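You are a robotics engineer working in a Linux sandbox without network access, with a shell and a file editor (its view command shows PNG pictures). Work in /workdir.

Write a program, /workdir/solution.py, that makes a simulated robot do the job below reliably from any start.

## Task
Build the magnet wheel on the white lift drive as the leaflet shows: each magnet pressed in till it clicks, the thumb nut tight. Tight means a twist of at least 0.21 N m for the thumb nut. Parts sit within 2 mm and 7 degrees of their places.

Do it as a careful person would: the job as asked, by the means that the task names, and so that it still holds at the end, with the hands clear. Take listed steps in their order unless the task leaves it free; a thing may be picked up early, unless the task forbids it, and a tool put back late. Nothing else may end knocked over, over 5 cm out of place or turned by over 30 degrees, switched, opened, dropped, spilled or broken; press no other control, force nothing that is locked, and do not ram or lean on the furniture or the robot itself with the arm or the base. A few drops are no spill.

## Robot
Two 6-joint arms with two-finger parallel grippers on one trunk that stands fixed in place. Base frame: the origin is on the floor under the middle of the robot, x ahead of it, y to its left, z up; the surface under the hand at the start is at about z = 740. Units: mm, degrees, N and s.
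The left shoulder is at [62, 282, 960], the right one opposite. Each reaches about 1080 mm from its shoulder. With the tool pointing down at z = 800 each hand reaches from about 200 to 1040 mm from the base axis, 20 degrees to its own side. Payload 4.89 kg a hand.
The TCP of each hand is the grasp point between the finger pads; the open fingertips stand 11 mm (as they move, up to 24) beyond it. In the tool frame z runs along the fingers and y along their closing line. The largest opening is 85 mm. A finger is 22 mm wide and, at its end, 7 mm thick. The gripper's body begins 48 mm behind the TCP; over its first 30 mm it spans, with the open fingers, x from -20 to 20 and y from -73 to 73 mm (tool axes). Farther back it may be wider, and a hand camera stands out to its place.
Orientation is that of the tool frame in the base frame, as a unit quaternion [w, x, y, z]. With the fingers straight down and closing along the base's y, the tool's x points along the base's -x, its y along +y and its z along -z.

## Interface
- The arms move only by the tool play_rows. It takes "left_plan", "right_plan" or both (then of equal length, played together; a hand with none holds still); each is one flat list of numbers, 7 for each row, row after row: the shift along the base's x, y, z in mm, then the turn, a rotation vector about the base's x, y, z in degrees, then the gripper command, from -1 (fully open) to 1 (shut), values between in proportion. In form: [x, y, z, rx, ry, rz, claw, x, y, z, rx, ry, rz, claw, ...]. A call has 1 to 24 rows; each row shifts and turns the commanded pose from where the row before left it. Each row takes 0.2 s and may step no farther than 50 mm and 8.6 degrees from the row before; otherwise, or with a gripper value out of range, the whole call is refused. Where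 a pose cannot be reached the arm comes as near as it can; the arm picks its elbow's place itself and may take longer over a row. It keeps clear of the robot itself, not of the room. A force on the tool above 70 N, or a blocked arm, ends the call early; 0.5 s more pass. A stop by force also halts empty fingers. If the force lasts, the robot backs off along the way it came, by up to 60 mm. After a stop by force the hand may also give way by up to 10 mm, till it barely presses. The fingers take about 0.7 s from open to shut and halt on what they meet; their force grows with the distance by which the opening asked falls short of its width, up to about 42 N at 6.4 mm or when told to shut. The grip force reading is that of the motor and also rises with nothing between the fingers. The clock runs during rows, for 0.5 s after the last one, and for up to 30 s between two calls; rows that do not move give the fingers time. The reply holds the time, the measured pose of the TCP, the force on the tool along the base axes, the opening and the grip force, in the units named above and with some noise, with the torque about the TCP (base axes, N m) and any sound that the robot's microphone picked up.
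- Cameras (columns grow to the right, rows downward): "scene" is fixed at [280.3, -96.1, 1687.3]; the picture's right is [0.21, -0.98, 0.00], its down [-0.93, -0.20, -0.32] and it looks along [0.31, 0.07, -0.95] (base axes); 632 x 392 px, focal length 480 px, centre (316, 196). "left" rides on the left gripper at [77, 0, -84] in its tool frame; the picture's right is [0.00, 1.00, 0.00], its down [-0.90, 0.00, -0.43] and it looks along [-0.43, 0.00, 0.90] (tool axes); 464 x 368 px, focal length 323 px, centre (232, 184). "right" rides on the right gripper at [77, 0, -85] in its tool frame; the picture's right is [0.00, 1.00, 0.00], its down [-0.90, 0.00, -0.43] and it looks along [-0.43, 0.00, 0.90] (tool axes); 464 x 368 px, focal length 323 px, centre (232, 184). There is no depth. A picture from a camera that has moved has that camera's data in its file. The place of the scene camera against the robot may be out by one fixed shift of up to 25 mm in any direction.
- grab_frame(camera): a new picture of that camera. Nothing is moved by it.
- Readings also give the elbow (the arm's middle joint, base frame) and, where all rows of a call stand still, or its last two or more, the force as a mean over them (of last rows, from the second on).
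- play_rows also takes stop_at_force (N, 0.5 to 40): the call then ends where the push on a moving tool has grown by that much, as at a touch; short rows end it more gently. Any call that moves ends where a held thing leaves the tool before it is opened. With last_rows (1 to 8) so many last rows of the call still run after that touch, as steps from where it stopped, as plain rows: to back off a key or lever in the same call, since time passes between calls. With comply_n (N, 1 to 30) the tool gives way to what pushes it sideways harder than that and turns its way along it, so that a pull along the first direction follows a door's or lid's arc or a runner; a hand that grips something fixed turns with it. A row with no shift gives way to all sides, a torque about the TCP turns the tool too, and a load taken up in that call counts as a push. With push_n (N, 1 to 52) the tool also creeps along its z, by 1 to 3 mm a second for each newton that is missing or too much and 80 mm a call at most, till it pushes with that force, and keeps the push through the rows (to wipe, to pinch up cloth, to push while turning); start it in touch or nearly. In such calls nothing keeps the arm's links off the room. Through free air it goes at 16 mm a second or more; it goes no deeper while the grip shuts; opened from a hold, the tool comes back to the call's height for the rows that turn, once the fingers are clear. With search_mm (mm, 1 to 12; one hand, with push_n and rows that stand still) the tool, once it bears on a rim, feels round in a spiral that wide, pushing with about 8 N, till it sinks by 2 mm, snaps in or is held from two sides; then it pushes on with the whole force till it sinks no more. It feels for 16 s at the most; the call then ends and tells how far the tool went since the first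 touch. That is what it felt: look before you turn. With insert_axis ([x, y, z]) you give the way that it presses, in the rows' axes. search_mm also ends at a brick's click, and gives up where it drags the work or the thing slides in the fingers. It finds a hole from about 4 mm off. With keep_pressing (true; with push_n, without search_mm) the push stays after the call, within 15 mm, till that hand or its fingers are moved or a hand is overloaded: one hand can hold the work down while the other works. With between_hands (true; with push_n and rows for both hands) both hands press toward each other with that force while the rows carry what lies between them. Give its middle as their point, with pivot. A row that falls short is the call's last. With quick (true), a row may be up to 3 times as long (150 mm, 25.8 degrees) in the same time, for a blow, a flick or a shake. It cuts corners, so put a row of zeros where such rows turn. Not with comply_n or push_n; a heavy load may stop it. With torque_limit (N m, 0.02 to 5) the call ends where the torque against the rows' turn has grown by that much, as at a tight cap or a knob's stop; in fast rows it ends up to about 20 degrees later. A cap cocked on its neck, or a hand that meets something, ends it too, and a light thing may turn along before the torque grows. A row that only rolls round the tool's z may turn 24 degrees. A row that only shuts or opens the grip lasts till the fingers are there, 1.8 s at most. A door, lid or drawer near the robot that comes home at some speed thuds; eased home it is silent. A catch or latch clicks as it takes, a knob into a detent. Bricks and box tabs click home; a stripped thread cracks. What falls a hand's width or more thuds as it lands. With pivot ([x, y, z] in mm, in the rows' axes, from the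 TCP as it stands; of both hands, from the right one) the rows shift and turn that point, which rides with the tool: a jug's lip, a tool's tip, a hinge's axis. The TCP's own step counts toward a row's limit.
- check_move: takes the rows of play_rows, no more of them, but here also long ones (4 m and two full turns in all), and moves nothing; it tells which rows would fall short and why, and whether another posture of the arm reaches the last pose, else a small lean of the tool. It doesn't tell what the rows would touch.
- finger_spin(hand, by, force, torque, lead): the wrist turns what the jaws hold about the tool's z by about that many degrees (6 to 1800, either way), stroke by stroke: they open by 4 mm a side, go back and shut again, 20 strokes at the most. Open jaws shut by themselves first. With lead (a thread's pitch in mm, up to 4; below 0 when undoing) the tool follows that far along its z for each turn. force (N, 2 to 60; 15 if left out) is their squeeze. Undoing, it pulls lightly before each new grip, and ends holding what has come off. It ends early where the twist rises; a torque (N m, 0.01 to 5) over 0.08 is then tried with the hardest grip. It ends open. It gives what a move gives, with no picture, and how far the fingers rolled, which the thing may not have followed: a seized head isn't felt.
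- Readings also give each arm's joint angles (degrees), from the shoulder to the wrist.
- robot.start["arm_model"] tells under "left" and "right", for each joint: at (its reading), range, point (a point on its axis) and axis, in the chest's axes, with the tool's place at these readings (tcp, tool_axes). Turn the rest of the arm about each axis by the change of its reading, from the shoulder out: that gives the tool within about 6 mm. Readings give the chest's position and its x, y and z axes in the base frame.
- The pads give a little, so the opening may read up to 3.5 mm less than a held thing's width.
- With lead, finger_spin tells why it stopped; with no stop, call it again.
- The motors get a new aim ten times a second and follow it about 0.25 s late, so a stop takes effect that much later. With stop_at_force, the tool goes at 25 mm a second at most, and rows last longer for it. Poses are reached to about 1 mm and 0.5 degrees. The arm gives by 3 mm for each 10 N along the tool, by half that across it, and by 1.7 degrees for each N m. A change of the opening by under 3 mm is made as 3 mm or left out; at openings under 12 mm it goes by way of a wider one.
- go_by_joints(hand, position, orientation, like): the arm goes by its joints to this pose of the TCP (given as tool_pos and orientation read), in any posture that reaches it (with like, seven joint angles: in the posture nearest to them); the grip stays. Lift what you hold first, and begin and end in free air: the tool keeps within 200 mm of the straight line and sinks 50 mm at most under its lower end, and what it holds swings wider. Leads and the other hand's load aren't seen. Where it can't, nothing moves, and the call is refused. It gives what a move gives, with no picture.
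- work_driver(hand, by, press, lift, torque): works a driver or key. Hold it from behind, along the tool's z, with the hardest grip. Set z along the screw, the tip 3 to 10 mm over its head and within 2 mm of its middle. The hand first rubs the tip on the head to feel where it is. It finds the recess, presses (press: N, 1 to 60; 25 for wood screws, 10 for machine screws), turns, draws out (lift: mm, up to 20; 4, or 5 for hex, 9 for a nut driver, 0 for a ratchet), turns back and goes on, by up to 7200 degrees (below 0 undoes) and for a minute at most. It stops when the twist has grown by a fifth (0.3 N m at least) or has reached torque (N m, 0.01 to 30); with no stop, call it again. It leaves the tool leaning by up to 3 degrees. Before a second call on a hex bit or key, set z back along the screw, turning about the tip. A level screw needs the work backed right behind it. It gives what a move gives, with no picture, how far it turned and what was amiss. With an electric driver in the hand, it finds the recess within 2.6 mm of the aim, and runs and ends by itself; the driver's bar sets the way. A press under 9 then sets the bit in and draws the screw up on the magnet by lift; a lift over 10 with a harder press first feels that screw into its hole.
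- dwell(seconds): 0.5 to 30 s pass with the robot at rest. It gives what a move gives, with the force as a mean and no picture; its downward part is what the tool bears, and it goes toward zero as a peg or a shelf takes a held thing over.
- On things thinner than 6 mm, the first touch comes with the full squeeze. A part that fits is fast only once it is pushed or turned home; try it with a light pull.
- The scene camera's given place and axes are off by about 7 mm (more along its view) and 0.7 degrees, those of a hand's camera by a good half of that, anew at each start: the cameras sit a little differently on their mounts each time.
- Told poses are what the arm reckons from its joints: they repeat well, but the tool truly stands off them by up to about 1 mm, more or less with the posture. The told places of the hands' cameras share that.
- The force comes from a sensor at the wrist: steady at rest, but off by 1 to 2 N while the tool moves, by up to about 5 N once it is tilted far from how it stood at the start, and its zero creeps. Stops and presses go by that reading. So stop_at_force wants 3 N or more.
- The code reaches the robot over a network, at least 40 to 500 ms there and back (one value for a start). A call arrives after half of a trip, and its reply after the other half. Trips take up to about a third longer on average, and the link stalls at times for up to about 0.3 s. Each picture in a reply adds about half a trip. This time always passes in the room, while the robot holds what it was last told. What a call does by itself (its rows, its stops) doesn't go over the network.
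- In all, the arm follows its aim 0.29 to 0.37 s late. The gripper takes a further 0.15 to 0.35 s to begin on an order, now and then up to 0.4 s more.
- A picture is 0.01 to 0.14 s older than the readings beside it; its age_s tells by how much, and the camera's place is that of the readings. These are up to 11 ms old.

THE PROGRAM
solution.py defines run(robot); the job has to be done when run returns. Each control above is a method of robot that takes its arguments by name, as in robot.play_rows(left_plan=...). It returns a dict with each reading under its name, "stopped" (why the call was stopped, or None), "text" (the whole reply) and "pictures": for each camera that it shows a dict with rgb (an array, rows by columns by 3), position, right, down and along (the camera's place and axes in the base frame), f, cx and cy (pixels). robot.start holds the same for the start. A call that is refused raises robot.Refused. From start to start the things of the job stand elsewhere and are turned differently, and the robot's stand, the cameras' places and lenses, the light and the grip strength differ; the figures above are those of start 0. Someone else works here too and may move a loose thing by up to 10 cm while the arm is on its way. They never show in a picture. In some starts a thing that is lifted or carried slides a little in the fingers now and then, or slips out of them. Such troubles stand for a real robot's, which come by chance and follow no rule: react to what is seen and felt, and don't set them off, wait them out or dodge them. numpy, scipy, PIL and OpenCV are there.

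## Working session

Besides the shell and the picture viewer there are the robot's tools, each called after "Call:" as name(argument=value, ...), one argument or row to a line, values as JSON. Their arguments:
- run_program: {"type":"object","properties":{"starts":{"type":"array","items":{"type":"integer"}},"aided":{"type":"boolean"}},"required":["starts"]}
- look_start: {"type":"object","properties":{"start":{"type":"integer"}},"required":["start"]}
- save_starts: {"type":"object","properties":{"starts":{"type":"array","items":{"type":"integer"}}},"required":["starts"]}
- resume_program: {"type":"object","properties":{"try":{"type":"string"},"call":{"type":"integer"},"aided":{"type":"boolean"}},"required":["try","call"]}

Start 0 reads:
time_s: 0.0
left_tool_pos: [708.5, 295.8, 1026.2]
left_orientation: [-0.001, -0.001, 1.0, -0.001]
left_wrist_force: [0.0, 0.0, 0.0]
left_moment: [0.0, 0.0, 0.0]
left_gripper_width: 85.2
left_gripper_force: 0.1
left_joint angles: [-0.9, 22.7, 0.0, 79.7, 102.3, 89.9, -0.8]
left_elbow: [223.9, 415.9, 1352.1]
right_tool_pos: [644.7, -312.3, 999.5]
right_orientation: [-0.001, 0.0, 1.0, -0.001]
right_wrist_force: [0.0, 0.0, 0.0]
right_moment: [0.0, 0.0, 0.0]
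right_gripper_width: 85.2
right_gripper_force: 0.1
right_joint angles: [-2.6, 14.9, 0.0, 94.3, 109.1, 90.1, -2.5]
right_elbow: [170.0, -417.9, 1371.1]
chest position: [0.0, -0.1, 960.0]
chest axes: [[1.0, 0.0004, 0.0], [-0.0004, 1.0, 0.0], [0.0, 0.0, 1.0]]
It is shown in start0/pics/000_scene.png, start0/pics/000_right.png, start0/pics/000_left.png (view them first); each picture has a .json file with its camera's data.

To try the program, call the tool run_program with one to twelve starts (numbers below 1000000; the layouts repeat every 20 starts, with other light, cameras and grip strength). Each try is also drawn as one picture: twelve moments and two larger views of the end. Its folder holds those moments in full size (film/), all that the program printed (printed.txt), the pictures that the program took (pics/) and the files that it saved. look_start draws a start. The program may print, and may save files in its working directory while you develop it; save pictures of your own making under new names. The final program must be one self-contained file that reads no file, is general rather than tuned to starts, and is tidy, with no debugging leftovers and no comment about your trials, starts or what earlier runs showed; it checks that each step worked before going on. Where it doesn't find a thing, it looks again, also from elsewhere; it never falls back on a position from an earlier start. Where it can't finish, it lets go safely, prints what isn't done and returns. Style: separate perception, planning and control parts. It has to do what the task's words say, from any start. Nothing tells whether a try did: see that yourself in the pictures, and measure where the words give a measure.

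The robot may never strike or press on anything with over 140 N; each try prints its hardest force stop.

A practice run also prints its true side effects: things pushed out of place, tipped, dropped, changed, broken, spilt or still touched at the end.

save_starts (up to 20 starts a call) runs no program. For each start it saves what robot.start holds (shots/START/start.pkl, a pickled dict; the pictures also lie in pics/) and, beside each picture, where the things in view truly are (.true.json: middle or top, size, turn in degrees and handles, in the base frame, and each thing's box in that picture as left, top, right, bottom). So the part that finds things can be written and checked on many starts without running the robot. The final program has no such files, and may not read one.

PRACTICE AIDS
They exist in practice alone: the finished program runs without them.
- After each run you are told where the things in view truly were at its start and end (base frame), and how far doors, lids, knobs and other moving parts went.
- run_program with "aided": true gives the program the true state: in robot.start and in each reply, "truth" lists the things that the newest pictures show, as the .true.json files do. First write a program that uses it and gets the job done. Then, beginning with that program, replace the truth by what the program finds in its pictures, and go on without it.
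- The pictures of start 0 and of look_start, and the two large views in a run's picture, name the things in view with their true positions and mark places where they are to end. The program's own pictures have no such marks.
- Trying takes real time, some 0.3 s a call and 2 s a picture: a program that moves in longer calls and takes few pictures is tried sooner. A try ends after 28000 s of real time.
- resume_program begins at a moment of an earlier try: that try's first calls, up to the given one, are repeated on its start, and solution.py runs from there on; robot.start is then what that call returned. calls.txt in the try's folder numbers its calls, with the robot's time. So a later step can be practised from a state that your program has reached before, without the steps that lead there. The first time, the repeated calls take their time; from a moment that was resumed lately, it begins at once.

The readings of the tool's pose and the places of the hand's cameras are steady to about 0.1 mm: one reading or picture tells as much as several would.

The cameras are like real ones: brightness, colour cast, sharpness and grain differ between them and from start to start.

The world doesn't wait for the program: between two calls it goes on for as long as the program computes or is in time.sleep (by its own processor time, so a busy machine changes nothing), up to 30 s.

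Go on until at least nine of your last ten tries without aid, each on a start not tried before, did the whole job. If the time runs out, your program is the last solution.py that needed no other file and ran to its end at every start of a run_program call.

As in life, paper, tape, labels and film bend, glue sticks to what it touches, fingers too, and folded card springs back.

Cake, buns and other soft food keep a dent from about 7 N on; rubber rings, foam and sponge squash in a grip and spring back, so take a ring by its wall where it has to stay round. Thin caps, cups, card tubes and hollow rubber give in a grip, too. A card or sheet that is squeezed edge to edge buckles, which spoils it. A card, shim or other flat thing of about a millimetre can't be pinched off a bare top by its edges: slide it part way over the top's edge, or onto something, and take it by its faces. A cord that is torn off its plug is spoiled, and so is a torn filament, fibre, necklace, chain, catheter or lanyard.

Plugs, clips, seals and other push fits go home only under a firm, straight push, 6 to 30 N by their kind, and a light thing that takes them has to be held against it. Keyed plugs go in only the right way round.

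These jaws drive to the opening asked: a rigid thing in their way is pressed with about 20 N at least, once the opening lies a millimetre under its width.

```bash
cd /workdir; ls -laR . | head -50; cat start0/pics/*.json; nproc; python3 -c "import numpy, scipy, cv2; print(numpy.__version__, scipy.__version__, cv2.__version__)"
```

```text
.:
total 16
drwxr-xr-x  4 agent agent 4096 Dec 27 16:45 .
drwxr-xr-x 22 root  root  4096 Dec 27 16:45 ..
drwxr-xr-x  2 agent agent 4096 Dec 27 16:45 pics
drwxr-xr-x  3 agent agent 4096 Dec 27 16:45 start0

./pics:
total 8
drwxr-xr-x 2 agent agent 4096 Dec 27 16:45 .
drwxr-xr-x 4 agent agent 4096 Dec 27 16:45 ..

./start0:
total 12
drwxr-xr-x 3 agent agent 4096 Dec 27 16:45 .
drwxr-xr-x 4 agent agent 4096 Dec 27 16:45 ..
drwxr-xr-x 2 agent agent 4096 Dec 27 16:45 pics

./start0/pics:
total 996
drwxr-xr-x 2 agent agent   4096 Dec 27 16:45 .
drwxr-xr-x 3 agent agent   4096 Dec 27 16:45 ..
-rw-r--r-- 1 agent agent    191 Jan  1  1970 000_left.json
-rw-r--r-- 1 agent agent 254408 Jan  1  1970 000_left.png
-rw-r--r-- 1 agent agent    196 Jan  1  1970 000_right.json
-rw-r--r-- 1 agent agent 268711 Jan  1  1970 000_right.png
-rw-r--r-- 1 agent agent    193 Jan  1  1970 000_scene.json
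-rw-r--r-- 1 agent agent 468757 Jan  1  1970 000_scene.png
{"position": [631.1, 295.5, 1109.8], "right": [0.0002, 1.0, -0.0024], "down": [0.903, 0.0008, 0.4295], "along": [0.4295, -0.0023, -0.903], "f": 323.2, "cx": 232.0, "cy": 184.0, "age_s": 0.02}{"position": [567.6, -312.3, 1084.1], "right": [0.0018, 1.0, -0.0027], "down": [0.9032, -0.0005, 0.4292], "along": [0.4292, -0.0031, -0.9032], "f": 323.2, "cx": 232.0, "cy": 184.0, "age_s": 0.027}{"position": [280.3, -96.1, 1687.3], "right": [0.2108, -0.9775, 0.0], "down": [-0.9272, -0.2, -0.3168], "along": [0.3097, 0.0668, -0.9485], "f": 480.2, "cx": 316.0, "cy": 196.0, "age_s": 0.098}2
2.3.5 1.16.1 4.12.0
```

View /workdir/start0/pics/000_scene.png

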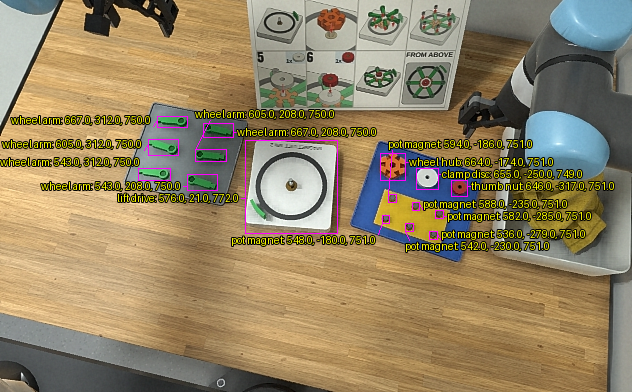

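View /workdir/start0/pics/000_right.png

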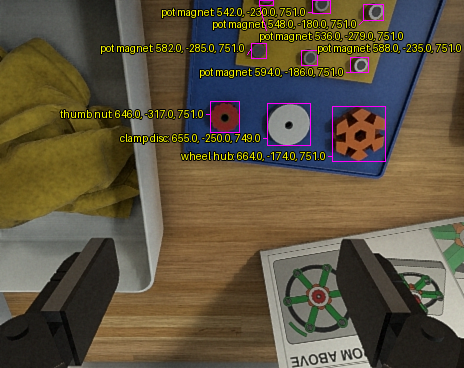

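View /workdir/start0/pics/000_left.png

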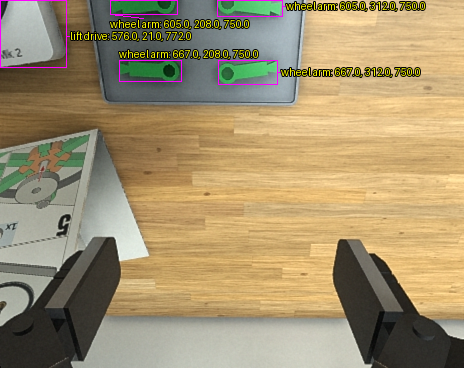

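Call:
save_starts(
  starts=[0,1,2,3,4,5,6,7,8,9,10,11,12,13,14,15,16,17,18,19],
)

```text
shots/0: start.pkl, pics/000_scene.true.json, pics/000_right.true.json, pics/000_left.true.json
shots/1: start.pkl, pics/000_scene.true.json, pics/000_right.true.json, pics/000_left.true.json
shots/2: start.pkl, pics/000_scene.true.json, pics/000_right.true.json, pics/000_left.true.json
shots/3: start.pkl, pics/000_scene.true.json, pics/000_right.true.json, pics/000_left.true.json
shots/4: start.pkl, pics/000_scene.true.json, pics/000_right.true.json, pics/000_left.true.json
shots/5: start.pkl, pics/000_scene.true.json, pics/000_right.true.json, pics/000_left.true.json
shots/6: start.pkl, pics/000_scene.true.json, pics/000_right.true.json, pics/000_left.true.json
shots/7: start.pkl, pics/000_scene.true.json, pics/000_right.true.json, pics/000_left.true.json
shots/8: start.pkl, pics/000_scene.true.json, pics/000_right.true.json, pics/000_left.true.json
shots/9: start.pkl, pics/000_scene.true.json, pics/000_right.true.json, pics/000_left.true.json
shots/10: start.pkl, pics/000_scene.true.json, pics/000_right.true.json, pics/000_left.true.json
shots/11: start.pkl, pics/000_scene.true.json, pics/000_right.true.json, pics/000_left.true.json
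shots/12: start.pkl, pics/000_scene.true.json, pics/000_right.true.json, pics/000_left.true.json
shots/13: start.pkl, pics/000_scene.true.json, pics/000_right.true.json, pics/000_left.true.json
shots/14: start.pkl, pics/000_scene.true.json, pics/000_right.true.json, pics/000_left.true.json
shots/15: start.pkl, pics/000_scene.true.json, pics/000_right.true.json, pics/000_left.true.json
shots/16: start.pkl, pics/000_scene.true.json, pics/000_right.true.json, pics/000_left.true.json
shots/17: start.pkl, pics/000_scene.true.json, pics/000_right.true.json, pics/000_left.true.json
shots/18: start.pkl, pics/000_scene.true.json, pics/000_right.true.json, pics/000_left.true.json
shots/19: start.pkl, pics/000_scene.true.json, pics/000_right.true.json, pics/000_left.true.json
```

Call:
look_start(
  start=1,
)

```text
time_s: 0.0
left_tool_pos: [579.3, 306.4, 996.0]
left_orientation: [0.0, 0.0, 1.0, 0.0]
left_wrist_force: [0.0, 0.0, 0.0]
left_moment: [0.0, 0.0, 0.0]
left_gripper_width: 85.1
left_gripper_force: 0.2
left_joint angles: [-2.3, 6.7, 0.0, 104.9, 111.6, 90.0, -2.3]
left_elbow: [110.0, 415.0, 1381.9]
right_tool_pos: [642.3, -272.5, 1082.2]
right_orientation: [0.001, 0.0, 1.0, 0.0]
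right_wrist_force: [0.0, 0.0, 0.0]
right_moment: [0.0, 0.0, 0.0]
right_gripper_width: 85.1
right_gripper_force: 0.1
right_joint angles: [1.3, 13.1, 0.0, 84.2, 97.4, 90.0, 1.3]
right_elbow: [155.9, -411.0, 1374.0]
chest position: [0.1, -0.1, 959.9]
chest axes: [[1.0, 0.0, 0.0], [0.0, 1.0, 0.0], [0.0, 0.0, 1.0]]
pictures: runs/002_start1/pics/000_scene.png, runs/002_start1/pics/000_right.png, runs/002_start1/pics/000_left.png
```

```bash
cd /workdir; ls -R shots/0 runs; cat shots/0/pics/000_scene.true.json; echo; python3 -c "
import pickle
d=pickle.load(open('shots/0/start.pkl','rb'))
for k,v in d.items():
    if k=='pictures':
        for c,p in v.items(): print(c,{a:(b if a!='rgb' else b.shape) for a,b in p.items()})
    else: print(k,':',v)
"
```

```text
runs:
002_start1

runs/002_start1:
pics

runs/002_start1/pics:
000_left.json
000_left.png
000_right.json
000_right.png
000_scene.json
000_scene.png

shots/0:
pics
start.pkl

shots/0/pics:
000_left.json
000_left.png
000_left.true.json
000_right.json
000_right.png
000_right.true.json
000_scene.json
000_scene.png
000_scene.true.json
{"time_s": 0.0, "things": [{"name": "lift drive", "centre": [576.0, 21.0, 772.0], "size": [172.0, 184.0, 65.0], "yaw": 98.0, "tilt": 0, "foot_top_z": [740.0, 805.0], "box": [245, 140, 337, 233]}, {"name": "wheel hub", "centre": [664.0, -174.0, 751.0], "size": [50.0, 58.0, 15.0], "yaw": -83.0, "tilt": 0, "foot_top_z": [744.0, 759.0], "box": [380, 153, 405, 180]}, {"name": "wheel arm", "centre": [543.0, 312.0, 750.0], "size": [63.0, 21.0, 12.0], "yaw": -86.0, "tilt": 0, "foot_top_z": [744.0, 756.0], "box": [138, 168, 170, 180]}, {"name": "wheel arm", "centre": [543.0, 208.0, 750.0], "size": [63.0, 21.0, 12.0], "yaw": 84.0, "tilt": 0, "foot_top_z": [744.0, 756.0], "box": [187, 174, 217, 190]}, {"name":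 "wheel arm", "centre": [605.0, 312.0, 750.0], "size": [63.0, 21.0, 12.0], "yaw": -96.0, "tilt": 0, "foot_top_z": [744.0, 756.0], "box": [148, 139, 178, 155]}, {"name": "wheel arm", "centre": [605.0, 208.0, 750.0], "size": [63.0, 21.0, 12.0], "yaw": 95.0, "tilt": 0, "foot_top_z": [744.0, 756.0], "box": [195, 149, 226, 161]}, {"name": "wheel arm", "centre": [667.0, 312.0, 750.0], "size": [63.0, 21.0, 12.0], "yaw": -82.0, "tilt": 0, "foot_top_z": [744.0, 756.0], "box": [157, 116, 187, 127]}, {"name": "wheel arm", "centre": [667.0, 208.0, 750.0], "size": [63.0, 21.0, 12.0], "yaw": 88.0, "tilt": 0, "foot_top_z": [744.0, 756.0], "box": [203, 123, 233, 137]}, {"name": "clamp disc", "centre": [655.0, -250.0, 749.0], "size": [44.0, 42.0, 10.0], "yaw": -97.0, "tilt": 0, "foot_top_z": [744.0, 754.0], "box": [416, 168, 438, 189]}, {"name": "pot magnet", "centre": [548.0, -180.0, 751.0], "size": [13.0, 13.0, 15.0], "yaw": 83.0, "tilt": 0, "foot_top_z": [744.0, 759.0], "box": [382, 215, 389, 223]}, {"name": "pot magnet", "centre": [542.0, -230.0, 751.0], "size": [13.0, 13.0, 15.0], "yaw": 83.0, "tilt": 0, "foot_top_z": [744.0, 759.0], "box": [405, 223, 413, 231]}, {"name": "pot magnet", "centre": [536.0, -279.0, 751.0], "size": [13.0, 13.0, 15.0], "yaw": 83.0, "tilt": 0, "foot_top_z": [744.0, 759.0], "box": [429, 231, 437, 239]}, {"name": "pot magnet", "centre": [594.0, -186.0, 751.0], "size": [13.0, 13.0, 15.0], "yaw": 83.0, "tilt": 0, "foot_top_z": [744.0, 759.0], "box": [388, 194, 396, 202]}, {"name": "pot magnet", "centre": [588.0, -235.0, 751.0], "size": [13.0, 13.0, 15.0], "yaw": 83.0, "tilt": 0, "foot_top_z": [744.0, 759.0], "box": [412, 202, 419, 210]}, {"name": "pot magnet", "centre": [582.0, -285.0, 751.0], "size": [13.0, 13.0, 15.0], "yaw": 83.0, "tilt": 0, "foot_top_z": [744.0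, 759.0], "box": [435, 210, 443, 218]}, {"name": "thumb nut", "centre": [646.0, -317.0, 751.0], "size": [30.0, 30.0, 14.0], "yaw": 83.0, "tilt": 0, "foot_top_z": [744.0, 758.0], "box": [451, 180, 467, 196]}]}
stopped : None
text : time_s: 0.0
left_tool_pos: [708.5, 295.8, 1026.2]
left_orientation: [-0.001, -0.001, 1.0, -0.001]
left_wrist_force: [0.0, 0.0, 0.0]
left_moment: [0.0, 0.0, 0.0]
left_gripper_width: 85.2
left_gripper_force: 0.1
left_joint angles: [-0.9, 22.7, 0.0, 79.7, 102.3, 89.9, -0.8]
left_elbow: [223.9, 415.9, 1352.1]
right_tool_pos: [644.7, -312.3, 999.5]
right_orientation: [-0.001, 0.0, 1.0, -0.001]
right_wrist_force: [0.0, 0.0, 0.0]
right_moment: [0.0, 0.0, 0.0]
right_gripper_width: 85.2
right_gripper_force: 0.1
right_joint angles: [-2.6, 14.9, 0.0, 94.3, 109.1, 90.1, -2.5]
right_elbow: [170.0, -417.9, 1371.1]
chest position: [0.0, -0.1, 960.0]
chest axes: [[1.0, 0.0004, 0.0], [-0.0004, 1.0, 0.0], [0.0, 0.0, 1.0]]
time_s : 0.0
left_tool_pos : [708.5, 295.8, 1026.2]
left_orientation : [-0.001, -0.001, 1.0, -0.001]
left_wrist_force : [0.0, 0.0, 0.0]
left_moment : [0.0, 0.0, 0.0]
left_gripper_width : 85.2
left_gripper_force : 0.1
left_joint angles : [-0.9, 22.7, 0.0, 79.7, 102.3, 89.9, -0.8]
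left_elbow : [223.9, 415.9, 1352.1]
right_tool_pos : [644.7, -312.3, 999.5]
right_orientation : [-0.001, 0.0, 1.0, -0.001]
right_wrist_force : [0.0, 0.0, 0.0]
right_moment : [0.0, 0.0, 0.0]
right_gripper_width : 85.2
right_gripper_force : 0.1
right_joint angles : [-2.6, 14.9, 0.0, 94.3, 109.1, 90.1, -2.5]
right_elbow : [170.0, -417.9, 1371.1]
chest position : [0.0, -0.1, 960.0]
chest axes : [[1.0, 0.0004, 0.0], [-0.0004, 1.0, 0.0], [0.0, 0.0, 1.0]]
scene {'position': array([ 280.3,  -96.1, 1687.3]), 'right': array([ 0.2108, -0.9775,  0.    ]), 'down': array([-0.9272, -0.2   , -0.3168]), 'along': array([ 0.3097,  0.0668, -0.9485]), 'f': 480.2, 'cx': 316.0, 'cy': 196.0, 'age_s': 0.098, 'rgb': (392, 632, 3)}
right {'position': array([ 567.6, -312.3, 1084.1]), 'right': array([ 0.0018,  1.    , -0.0027]), 'down': array([ 9.032e-01, -5.000e-04,  4.292e-01]), 'along': array([ 0.4292, -0.0031, -0.9032]), 'f': 323.2, 'cx': 232.0, 'cy': 184.0, 'age_s': 0.027, 'rgb': (368, 464, 3)}
left {'position': array([ 631.1,  295.5, 1109.8]), 'right': array([ 2.0e-04,  1.0e+00, -2.4e-03]), 'down': array([9.030e-01, 8.000e-04, 4.295e-01]), 'along': array([ 0.4295, -0.0023, -0.903 ]), 'f': 323.2, 'cx': 232.0, 'cy': 184.0, 'age_s': 0.02, 'rgb': (368, 464, 3)}
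arm_model : {'left': {'at': [-0.86, 22.68, 0.0, 79.67, 102.28, 89.94, -0.83], 'range': [[-170.0, 170.0], [-95.0, 112.0], [0.0, 0.0], [2.0, 164.0], [-66.0, 273.0], [-170.0, 170.0], [-175.0, 175.0]], 'point': [[60.0, 420.0, 0.0], [62.1, 282.0, 0.0], [62.1, 282.0, 0.0], [224.0, 415.5, 392.1], [606.9, 421.2, 308.3], [608.8, 294.2, 308.3], [708.6, 295.6, 208.2]], 'axis': [[0.0, 0.0, -1.0], [-0.015, 0.9999, 0.0], [0.0, 0.0, 0.0], [-0.015, 0.9999, 0.0], [0.015, -0.9999, 0.0], [0.9999, 0.015, -0.0011], [0.0011, 0.001, 1.0]], 'slides': [False, False, False, False, False, False, False], 'tcp': [708.5, 295.5, 66.2], 'tool_axes': [[-1.0, -0.0006, 0.0011], [-0.0006, 1.0, -0.001], [-0.0011, -0.001, -1.0]]}, 'right': {'at': [-2.58, 14.91, 0.0, 94.3, 109.13, 90.08, -2.51], 'range': [[-170.0, 170.0], [-95.0, 112.0], [0.0, 0.0], [2.0, 164.0], [-66.0, 273.0], [-170.0, 170.0], [-175.0, 175.0]], 'point': [[60.0, -420.0, 0.0], [66.2, -282.1, 0.0], [66.2, -282.1, 0.0], [169.5, -417.9, 410.7], [539.3, -434.6, 281.7], [545.1, -307.7, 281.7], [644.8, -312.3, 181.6]], 'axis': [[0.0, 0.0, 1.0], [0.045, 0.999, 0.0], [0.0, 0.0, 0.0], [0.045, 0.999, 0.0], [-0.045, -0.999, 0.0], [-0.999, 0.045, 0.0014], [-0.0014, -0.0013, -1.0]], 'slides': [False, False, False, False, False, False, False], 'tcp': [644.6, -312.5, 39.6], 'tool_axes': [[-1.0, 0.0011, 0.0014], [0.0011, 1.0, -0.0013], [-0.0014, -0.0013, -1.0]]}}
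```

View /workdir/runs/002_start1/pics/000_scene.png

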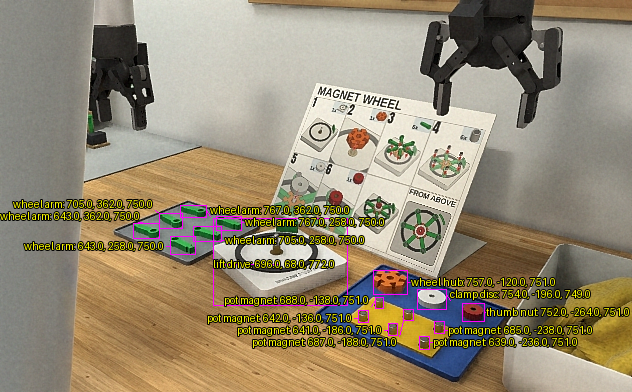

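```bash
cd /workdir; mkdir -p w; cat > w/sheet.py <<'E'
import pickle,numpy as np,cv2,json
from PIL import Image
for b in range(0,20,6):
    ims=[]
    for s in range(b,min(b+6,20)):
        d=pickle.load(open(f'shots/{s}/start.pkl','rb'))
        im=d['pictures']['scene']['rgb'].copy()
        cv2.putText(im,str(s),(5,25),0,0.9,(255,0,0),2)
        ims.append(im)
    while len(ims)<6: ims.append(ims[0]*0)
    Image.fromarray(np.vstack([np.hstack(ims[i:i+2]) for i in (0,2,4)])).save(f'w/sheet{b}.png')
for s in range(20):
    d=pickle.load(open(f'shots/{s}/start.pkl','rb'))
    p=d['pictures']['scene']
    T={}
    for c in ('scene','left','right'):
        for t in json.load(open(f'shots/{s}/pics/000_{c}.true.json'))['things']:
            T[(t['name'],tuple(t['centre']))]=t
    print(s,p['position'],p['f'],p['rgb'].shape,d['left_tool_pos'],d['right_tool_pos'],d['chest position'], d['pictures']['left']['f'],d['pictures']['right']['f'])
    for n in ('lift drive','wheel hub','clamp disc','thumb nut','wheel arm','pot magnet'):
        print('   ',n,[(tuple(int(x) for x in t['centre']),int(t['yaw'])) for k,t in T.items() if k[0]==n], set(tuple(t['size']) for k,t in T.items() if k[0]==n))
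    print('    other',set(k[0] for k in T)-{'lift drive','wheel hub','clamp disc','thumb nut','wheel arm','pot magnet'})
E
python3 w/sheet.py
```

```text
0 [ 280.3  -96.1 1687.3] 480.2 (392, 632, 3) [708.5, 295.8, 1026.2] [644.7, -312.3, 999.5] [0.0, -0.1, 960.0] 323.2 323.2
    lift drive [((576, 21, 772), 98)] {(172.0, 184.0, 65.0)}
    wheel hub [((664, -174, 751), -83)] {(50.0, 58.0, 15.0)}
    clamp disc [((655, -250, 749), -97)] {(44.0, 42.0, 10.0)}
    thumb nut [((646, -317, 751), 83)] {(30.0, 30.0, 14.0)}
    wheel arm [((543, 312, 750), -86), ((543, 208, 750), 84), ((605, 312, 750), -96), ((605, 208, 750), 95), ((667, 312, 750), -82), ((667, 208, 750), 88)] {(63.0, 21.0, 12.0)}
    pot magnet [((548, -180, 751), 83), ((542, -230, 751), 83), ((536, -279, 751), 83), ((594, -186, 751), 83), ((588, -235, 751), 83), ((582, -285, 751), 83)] {(13.0, 13.0, 15.0)}
    other set()
1 [  53.3 -451.  1210.6] 538.5 (392, 632, 3) [579.3, 306.4, 996.0] [642.3, -272.5, 1082.2] [0.1, -0.1, 959.9] 323.2 323.2
    lift drive [((696, 68, 772), -19)] {(172.0, 184.0, 65.0)}
    wheel hub [((757, -120, 751), -78)] {(50.0, 58.0, 15.0)}
    clamp disc [((754, -196, 749), -92)] {(44.0, 42.0, 10.0)}
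    thumb nut [((752, -264, 751), 88)] {(30.0, 30.0, 14.0)}
    wheel arm [((643, 362, 750), -86), ((643, 258, 750), 84), ((705, 362, 750), -96), ((705, 258, 750), 95), ((767, 362, 750), -82), ((767, 258, 750), 88)] {(63.0, 21.0, 12.0)}
    pot magnet [((642, -136, 751), 88), ((641, -186, 751), 88), ((639, -236, 751), 88), ((688, -138, 751), 88), ((687, -188, 751), 88), ((685, -238, 751), 88)] {(13.0, 13.0, 15.0)}
    other set()
2 [ 246.7  321.7 1561.6] 477.7 (392, 632, 3) [629.8, 245.7, 1066.6] [496.3, -328.9, 1028.8] [0.0, 0.0, 960.1] 323.2 323.2
    lift drive [((648, -37, 772), -78)] {(172.0, 184.0, 65.0)}
    wheel hub [((713, -229, 751), -83)] {(50.0, 58.0, 15.0)}
    clamp disc [((703, -304, 749), -97)] {(44.0, 42.0, 10.0)}
    thumb nut [((694, -372, 751), 83)] {(30.0, 30.0, 14.0)}
    wheel arm [((593, 262, 750), -86), ((593, 158, 750), 84), ((655, 262, 750), -96), ((655, 158, 750), 95), ((717, 262, 750), -82), ((717, 158, 750), 88)] {(63.0, 21.0, 12.0)}
    pot magnet [((598, -234, 751), 83), ((591, -284, 751), 83), ((585, -333, 751), 83), ((643, -240, 751), 83), ((637, -290, 751), 83), ((630, -339, 751), 83)] {(13.0, 13.0, 15.0)}
    other set()
3 [ 106.6  938.2 1520.3] 538.5 (392, 632, 3) [582.3, 294.3, 1090.1] [538.3, -155.9, 1041.2] [-0.0, 0.0, 960.0] 323.2 323.2
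    lift drive [((631, 67, 772), -98)] {(172.0, 184.0, 65.0)}
    wheel hub [((708, -131, 751), -82)] {(50.0, 58.0, 15.0)}
    clamp disc [((700, -207, 749), -96)] {(44.0, 42.0, 10.0)}
    thumb nut [((692, -274, 751), 84)] {(30.0, 30.0, 14.0)}
    wheel arm [((593, 362, 750), -86), ((593, 258, 750), 84), ((655, 362, 750), -96), ((655, 258, 750), 95), ((717, 362, 750), -82), ((717, 258, 750), 88)] {(63.0, 21.0, 12.0)}
    pot magnet [((593, -138, 751), 84), ((587, -188, 751), 84), ((582, -238, 751), 84), ((638, -144, 751), 84), ((633, -193, 751), 84), ((627, -243, 751), 84)] {(13.0, 13.0, 15.0)}
    other set()
4 [ 272.7  189.9 1675.2] 510.2 (392, 632, 3) [644.8, 308.8, 1007.9] [528.8, -186.1, 1073.2] [0.1, -0.1, 960.0] 323.2 323.2
    lift drive [((657, 76, 772), -101)] {(172.0, 184.0, 65.0)}
    wheel hub [((704, -103, 751), -76)] {(50.0, 58.0, 15.0)}
    clamp disc [((704, -179, 749), -90)] {(44.0, 42.0, 10.0)}
    thumb nut [((704, -247, 751), 90)] {(30.0, 30.0, 14.0)}
    wheel arm [((593, 362, 750), -86), ((593, 258, 750), 84), ((655, 362, 750), -96), ((655, 258, 750), 95), ((717, 362, 750), -82), ((717, 258, 750), 88)] {(63.0, 21.0, 12.0)}
    pot magnet [((590, -123, 751), 90), ((590, -173, 751), 90), ((590, -223, 751), 90), ((636, -123, 751), 90), ((636, -173, 751), 90), ((636, -223, 751), 90)] {(13.0, 13.0, 15.0)}
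    other set()
5 [ -15.3  440.6 1318.4] 538.5 (392, 632, 3) [518.4, 212.6, 1076.9] [679.4, -374.6, 1082.5] [-0.1, 0.1, 959.9] 323.2 323.2
    lift drive [((576, 12, 772), -93)] {(172.0, 184.0, 65.0)}
    wheel hub [((655, -155, 751), -76)] {(50.0, 58.0, 15.0)}
    clamp disc [((655, -231, 749), -90)] {(44.0, 42.0, 10.0)}
    thumb nut [((655, -299, 751), 90)] {(30.0, 30.0, 14.0)}
    wheel arm [((549, 312, 750), -86), ((549, 208, 750), 84), ((611, 313, 750), -96), ((611, 208, 750), 95), ((673, 313, 750), -82), ((673, 209, 750), 88)] {(63.0, 21.0, 12.0)}
    pot magnet [((541, -175, 751), 90), ((541, -225, 751), 90), ((541, -275, 751), 90), ((587, -175, 751), 90), ((587, -225, 751), 90), ((587, -275, 751), 90)] {(13.0, 13.0, 15.0)}
    other set()
6 [ 185.3 -314.3 1600.6] 514.1 (392, 632, 3) [536.1, 164.5, 1067.0] [591.0, -303.8, 1061.0] [-0.1, 0.1, 959.9] 323.2 323.2
    lift drive [((640, 47, 772), -91)] {(172.0, 184.0, 65.0)}
    wheel hub [((642, -161, 751), -66)] {(50.0, 58.0, 15.0)}
    clamp disc [((656, -236, 749), -80)] {(44.0, 42.0, 10.0)}
    thumb nut [((668, -303, 751), 100)] {(30.0, 30.0, 14.0)}
    wheel arm [((543, 312, 750), -86), ((543, 208, 750), 84), ((605, 312, 750), -96), ((605, 208, 750), 95), ((667, 312, 750), -82), ((667, 208, 750), 88)] {(63.0, 21.0, 12.0)}
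    pot magnet [((534, -201, 751), 100), ((542, -250, 751), 100), ((551, -299, 751), 100), ((579, -193, 751), 100), ((588, -242, 751), 100), ((596, -291, 751), 100)] {(13.0, 13.0, 15.0)}
    other set()
7 [ 205.1  634.7 1326.5] 478.5 (392, 632, 3) [581.0, 171.1, 1033.7] [627.4, -251.6, 999.1] [-0.0, 0.1, 959.9] 323.2 323.2
    lift drive [((582, 8, 772), -97)] {(172.0, 184.0, 65.0)}
    wheel hub [((642, -165, 751), -66)] {(50.0, 58.0, 15.0)}
    clamp disc [((654, -240, 749), -80)] {(44.0, 42.0, 10.0)}
    thumb nut [((666, -307, 751), 100)] {(30.0, 30.0, 14.0)}
    wheel arm [((543, 312, 750), -86), ((543, 208, 750), 84), ((605, 312, 750), -96), ((605, 208, 750), 95), ((667, 312, 750), -82), ((667, 208, 750), 88)] {(63.0, 21.0, 12.0)}
    pot magnet [((533, -204, 751), 100), ((541, -253, 751), 100), ((549, -302, 751), 100), ((578, -196, 751), 100), ((586, -246, 751), 100), ((595, -295, 751), 100)] {(13.0, 13.0, 15.0)}
    other set()
8 [ 269.   652.1 1375.6] 467.1 (392, 632, 3) [604.8, 235.7, 1066.4] [692.1, -272.7, 1009.8] [0.1, -0.0, 960.2] 323.2 323.2
    lift drive [((635, 26, 772), -95)] {(172.0, 184.0, 65.0)}
    wheel hub [((660, -186, 751), -80)] {(50.0, 58.0, 15.0)}
    clamp disc [((655, -262, 749), -94)] {(44.0, 42.0, 10.0)}
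    thumb nut [((649, -330, 751), 86)] {(30.0, 30.0, 14.0)}
    wheel arm [((551, 318, 750), -89), ((546, 214, 750), 81), ((613, 315, 750), -99), ((608, 211, 750), 92), ((675, 312, 750), -85), ((669, 208, 750), 85)] {(63.0, 21.0, 12.0)}
    pot magnet [((545, -198, 751), 86), ((541, -248, 751), 86), ((538, -297, 751), 86), ((591, -201, 751), 86), ((587, -251, 751), 86), ((583, -301, 751), 86)] {(13.0, 13.0, 15.0)}
    other set()
9 [ 369.8  -25.4 1731.8] 489.0 (392, 632, 3) [523.3, 200.5, 1062.8] [561.6, -321.0, 1045.1] [-0.0, -0.0, 960.0] 323.2 323.2
    lift drive [((573, 25, 772), -12)] {(172.0, 184.0, 65.0)}
    wheel hub [((646, -156, 751), -65)] {(50.0, 58.0, 15.0)}
    clamp disc [((660, -230, 749), -79)] {(44.0, 42.0, 10.0)}
    thumb nut [((673, -297, 751), 101)] {(30.0, 30.0, 14.0)}
    wheel arm [((543, 312, 750), -86), ((543, 208, 750), 84), ((605, 312, 750), -96), ((605, 208, 750), 95), ((667, 312, 750), -82), ((667, 208, 750), 88)] {(63.0, 21.0, 12.0)}
    pot magnet [((538, -197, 751), 101), ((547, -246, 751), 101), ((557, -295, 751), 101), ((583, -188, 751), 101), ((592, -237, 751), 101), ((602, -287, 751), 101)] {(13.0, 13.0, 15.0)}
    other set()
10 [ 143.5  680.8 1180.6] 538.5 (392, 632, 3) [528.6, 186.2, 1076.4] [713.4, -289.2, 1009.1] [0.1, 0.0, 959.8] 323.2 323.2
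    lift drive [((569, 35, 772), -99)] {(172.0, 184.0, 65.0)}
    wheel hub [((656, -170, 751), -68)] {(50.0, 58.0, 15.0)}
    clamp disc [((667, -246, 749), -82)] {(44.0, 42.0, 10.0)}
    thumb nut [((677, -313, 751), 98)] {(30.0, 30.0, 14.0)}
    wheel arm [((543, 312, 750), -86), ((543, 208, 750), 84), ((605, 312, 750), -96), ((605, 208, 750), 95), ((667, 312, 750), -82), ((667, 208, 750), 88)] {(63.0, 21.0, 12.0)}
    pot magnet [((546, -206, 751), 98), ((554, -256, 751), 98), ((561, -305, 751), 98), ((592, -200, 751), 98), ((599, -249, 751), 98), ((606, -299, 751), 98)] {(13.0, 13.0, 15.0)}
    other set()
11 [ 308.9  262.3 1681.6] 461.7 (392, 632, 3) [667.3, 297.2, 997.5] [524.0, -199.8, 1041.1] [-0.0, -0.0, 960.2] 323.2 323.2
    lift drive [((589, 45, 772), -89)] {(172.0, 184.0, 65.0)}
    wheel hub [((660, -150, 751), -74)] {(50.0, 58.0, 15.0)}
    clamp disc [((663, -226, 749), -88)] {(44.0, 42.0, 10.0)}
    thumb nut [((665, -294, 751), 92)] {(30.0, 30.0, 14.0)}
    wheel arm [((543, 312, 750), -86), ((543, 208, 750), 84), ((605, 312, 750), -96), ((605, 208, 750), 95), ((667, 312, 750), -82), ((667, 208, 750), 88)] {(63.0, 21.0, 12.0)}
    pot magnet [((547, -174, 751), 92), ((548, -224, 751), 92), ((550, -274, 751), 92), ((593, -172, 751), 92), ((594, -222, 751), 92), ((596, -272, 751), 92)] {(13.0, 13.0, 15.0)}
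    other set()
12 [ 248.7  709.2 1322.3] 476.2 (392, 632, 3) [581.1, 358.0, 1084.8] [573.2, -229.8, 1062.6] [0.0, 0.0, 959.9] 323.2 323.2
    lift drive [((606, 80, 772), 91)] {(172.0, 184.0, 65.0)}
    wheel hub [((708, -109, 751), -74)] {(50.0, 58.0, 15.0)}
    clamp disc [((711, -185, 749), -88)] {(44.0, 42.0, 10.0)}
    thumb nut [((713, -253, 751), 92)] {(30.0, 30.0, 14.0)}
    wheel arm [((593, 362, 750), -86), ((593, 258, 750), 84), ((655, 362, 750), -96), ((655, 258, 750), 95), ((717, 362, 750), -82), ((717, 258, 750), 88)] {(63.0, 21.0, 12.0)}
    pot magnet [((595, -133, 751), 92), ((596, -183, 751), 92), ((598, -233, 751), 92), ((641, -132, 751), 92), ((642, -182, 751), 92), ((644, -232, 751), 92)] {(13.0, 13.0, 15.0)}
    other set()
13 [ 225.8  586.1 1369.7] 491.1 (392, 632, 3) [525.7, 194.4, 1097.5] [527.6, -189.2, 1014.0] [0.1, 0.0, 960.0] 323.2 323.2
    lift drive [((727, 74, 772), -82)] {(172.0, 184.0, 65.0)}
    wheel hub [((755, -105, 751), -76)] {(50.0, 58.0, 15.0)}
    clamp disc [((755, -181, 749), -90)] {(44.0, 42.0, 10.0)}
    thumb nut [((755, -249, 751), 90)] {(30.0, 30.0, 14.0)}
    wheel arm [((643, 362, 750), -86), ((643, 258, 750), 84), ((705, 362, 750), -96), ((705, 258, 750), 95), ((767, 362, 750), -82), ((767, 258, 750), 88)] {(63.0, 21.0, 12.0)}
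    pot magnet [((641, -125, 751), 90), ((641, -175, 751), 90), ((641, -225, 751), 90), ((687, -125, 751), 90), ((687, -175, 751), 90), ((687, -225, 751), 90)] {(13.0, 13.0, 15.0)}
    other set()
14 [ 348.   -11.5 1691. ] 522.4 (392, 632, 3) [714.4, 279.2, 989.9] [563.0, -217.4, 1097.8] [0.1, -0.0, 960.1] 323.2 323.2
    lift drive [((659, 64, 772), 165)] {(172.0, 184.0, 65.0)}
    wheel hub [((748, -118, 751), -71)] {(50.0, 58.0, 15.0)}
    clamp disc [((754, -193, 749), -85)] {(44.0, 42.0, 10.0)}
    thumb nut [((761, -261, 751), 95)] {(30.0, 30.0, 14.0)}
    wheel arm [((643, 362, 750), -86), ((643, 258, 750), 84), ((705, 362, 750), -96), ((705, 258, 750), 95), ((767, 362, 750), -82), ((767, 258, 750), 88)] {(63.0, 21.0, 12.0)}
    pot magnet [((636, -148, 751), 95), ((640, -197, 751), 95), ((645, -247, 751), 95), ((682, -144, 751), 95), ((686, -193, 751), 95), ((691, -243, 751), 95)] {(13.0, 13.0, 15.0)}
    other set()
15 [ 362.3  -29.5 1722.2] 492.6 (392, 632, 3) [642.7, 203.6, 1013.3] [659.1, -370.9, 1018.4] [0.1, -0.0, 960.0] 323.2 323.2
    lift drive [((607, 20, 772), 73)] {(172.0, 184.0, 65.0)}
    wheel hub [((708, -176, 751), -79)] {(50.0, 58.0, 15.0)}
    clamp disc [((704, -252, 749), -93)] {(44.0, 42.0, 10.0)}
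    thumb nut [((701, -320, 751), 87)] {(30.0, 30.0, 14.0)}
    wheel arm [((593, 312, 750), -86), ((593, 208, 750), 84), ((655, 312, 750), -96), ((655, 208, 750), 95), ((717, 312, 750), -82), ((717, 208, 750), 88)] {(63.0, 21.0, 12.0)}
    pot magnet [((593, -191, 751), 87), ((591, -241, 751), 87), ((588, -290, 751), 87), ((639, -193, 751), 87), ((637, -243, 751), 87), ((634, -293, 751), 87)] {(13.0, 13.0, 15.0)}
    other set()
16 [ 103.   522.3 1313.5] 505.8 (392, 632, 3) [534.4, 170.9, 1055.4] [628.9, -310.3, 1054.1] [0.0, -0.1, 960.0] 323.2 323.2
    lift drive [((626, 29, 772), -93)] {(172.0, 184.0, 65.0)}
    wheel hub [((698, -143, 751), -68)] {(50.0, 58.0, 15.0)}
    clamp disc [((709, -218, 749), -82)] {(44.0, 42.0, 10.0)}
    thumb nut [((718, -285, 751), 98)] {(30.0, 30.0, 14.0)}
    wheel arm [((593, 312, 750), -86), ((593, 208, 750), 84), ((655, 312, 750), -96), ((655, 208, 750), 95), ((717, 312, 750), -82), ((717, 208, 750), 88)] {(63.0, 21.0, 12.0)}
    pot magnet [((588, -178, 751), 98), ((595, -228, 751), 98), ((602, -277, 751), 98), ((634, -172, 751), 98), ((641, -221, 751), 98), ((648, -271, 751), 98)] {(13.0, 13.0, 15.0)}
    other set()
17 [  98.5  614.3 1220. ] 496.4 (392, 632, 3) [621.9, 219.8, 1055.7] [567.8, -278.5, 1080.9] [-0.1, -0.1, 959.9] 323.2 323.2
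    lift drive [((597, 19, 772), -97)] {(172.0, 184.0, 65.0)}
    wheel hub [((662, -155, 751), -73)] {(50.0, 58.0, 15.0)}
    clamp disc [((666, -231, 749), -87)] {(44.0, 42.0, 10.0)}
    thumb nut [((671, -299, 751), 93)] {(30.0, 30.0, 14.0)}
    wheel arm [((543, 312, 750), -86), ((543, 208, 750), 84), ((605, 312, 750), -96), ((605, 208, 750), 95), ((667, 312, 750), -82), ((667, 208, 750), 88)] {(63.0, 21.0, 12.0)}
    pot magnet [((549, -182, 751), 93), ((552, -232, 751), 93), ((555, -282, 751), 93), ((595, -179, 751), 93), ((598, -229, 751), 93), ((601, -279, 751), 93)] {(13.0, 13.0, 15.0)}
    other set()
18 [ 191.8  609.3 1375.1] 489.8 (392, 632, 3) [585.0, 237.6, 1046.3] [603.6, -314.4, 996.7] [0.1, 0.0, 960.0] 323.2 323.2
    lift drive [((557, 19, 772), 106)] {(172.0, 184.0, 65.0)}
    wheel hub [((663, -166, 751), -71)] {(50.0, 58.0, 15.0)}
    clamp disc [((670, -242, 749), -85)] {(44.0, 42.0, 10.0)}
    thumb nut [((676, -310, 751), 95)] {(30.0, 30.0, 14.0)}
    wheel arm [((543, 312, 750), -86), ((543, 208, 750), 84), ((605, 312, 750), -96), ((605, 208, 750), 95), ((667, 312, 750), -82), ((667, 208, 750), 88)] {(63.0, 21.0, 12.0)}
    pot magnet [((551, -197, 751), 95), ((556, -247, 751), 95), ((560, -296, 751), 95), ((597, -193, 751), 95), ((602, -242, 751), 95), ((606, -292, 751), 95)] {(13.0, 13.0, 15.0)}
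    other set()
19 [ 401.4 -163.5 1724.1] 431.2 (392, 632, 3) [542.5, 140.6, 989.4] [703.1, -355.8, 1020.4] [-0.1, -0.1, 959.7] 323.2 323.2
    lift drive [((670, -15, 772), -92)] {(172.0, 184.0, 65.0)}
    wheel hub [((699, -233, 751), -74)] {(50.0, 58.0, 15.0)}
    clamp disc [((702, -309, 749), -88)] {(44.0, 42.0, 10.0)}
    thumb nut [((704, -377, 751), 92)] {(30.0, 30.0, 14.0)}
    wheel arm [((593, 262, 750), -86), ((593, 158, 750), 84), ((655, 262, 750), -96), ((655, 158, 750), 95), ((717, 262, 750), -82), ((717, 158, 750), 88)] {(63.0, 21.0, 12.0)}
    pot magnet [((586, -257, 751), 92), ((588, -307, 751), 92), ((589, -357, 751), 92), ((632, -255, 751), 92), ((634, -305, 751), 92), ((635, -355, 751), 92)] {(13.0, 13.0, 15.0)}
    other set()
```

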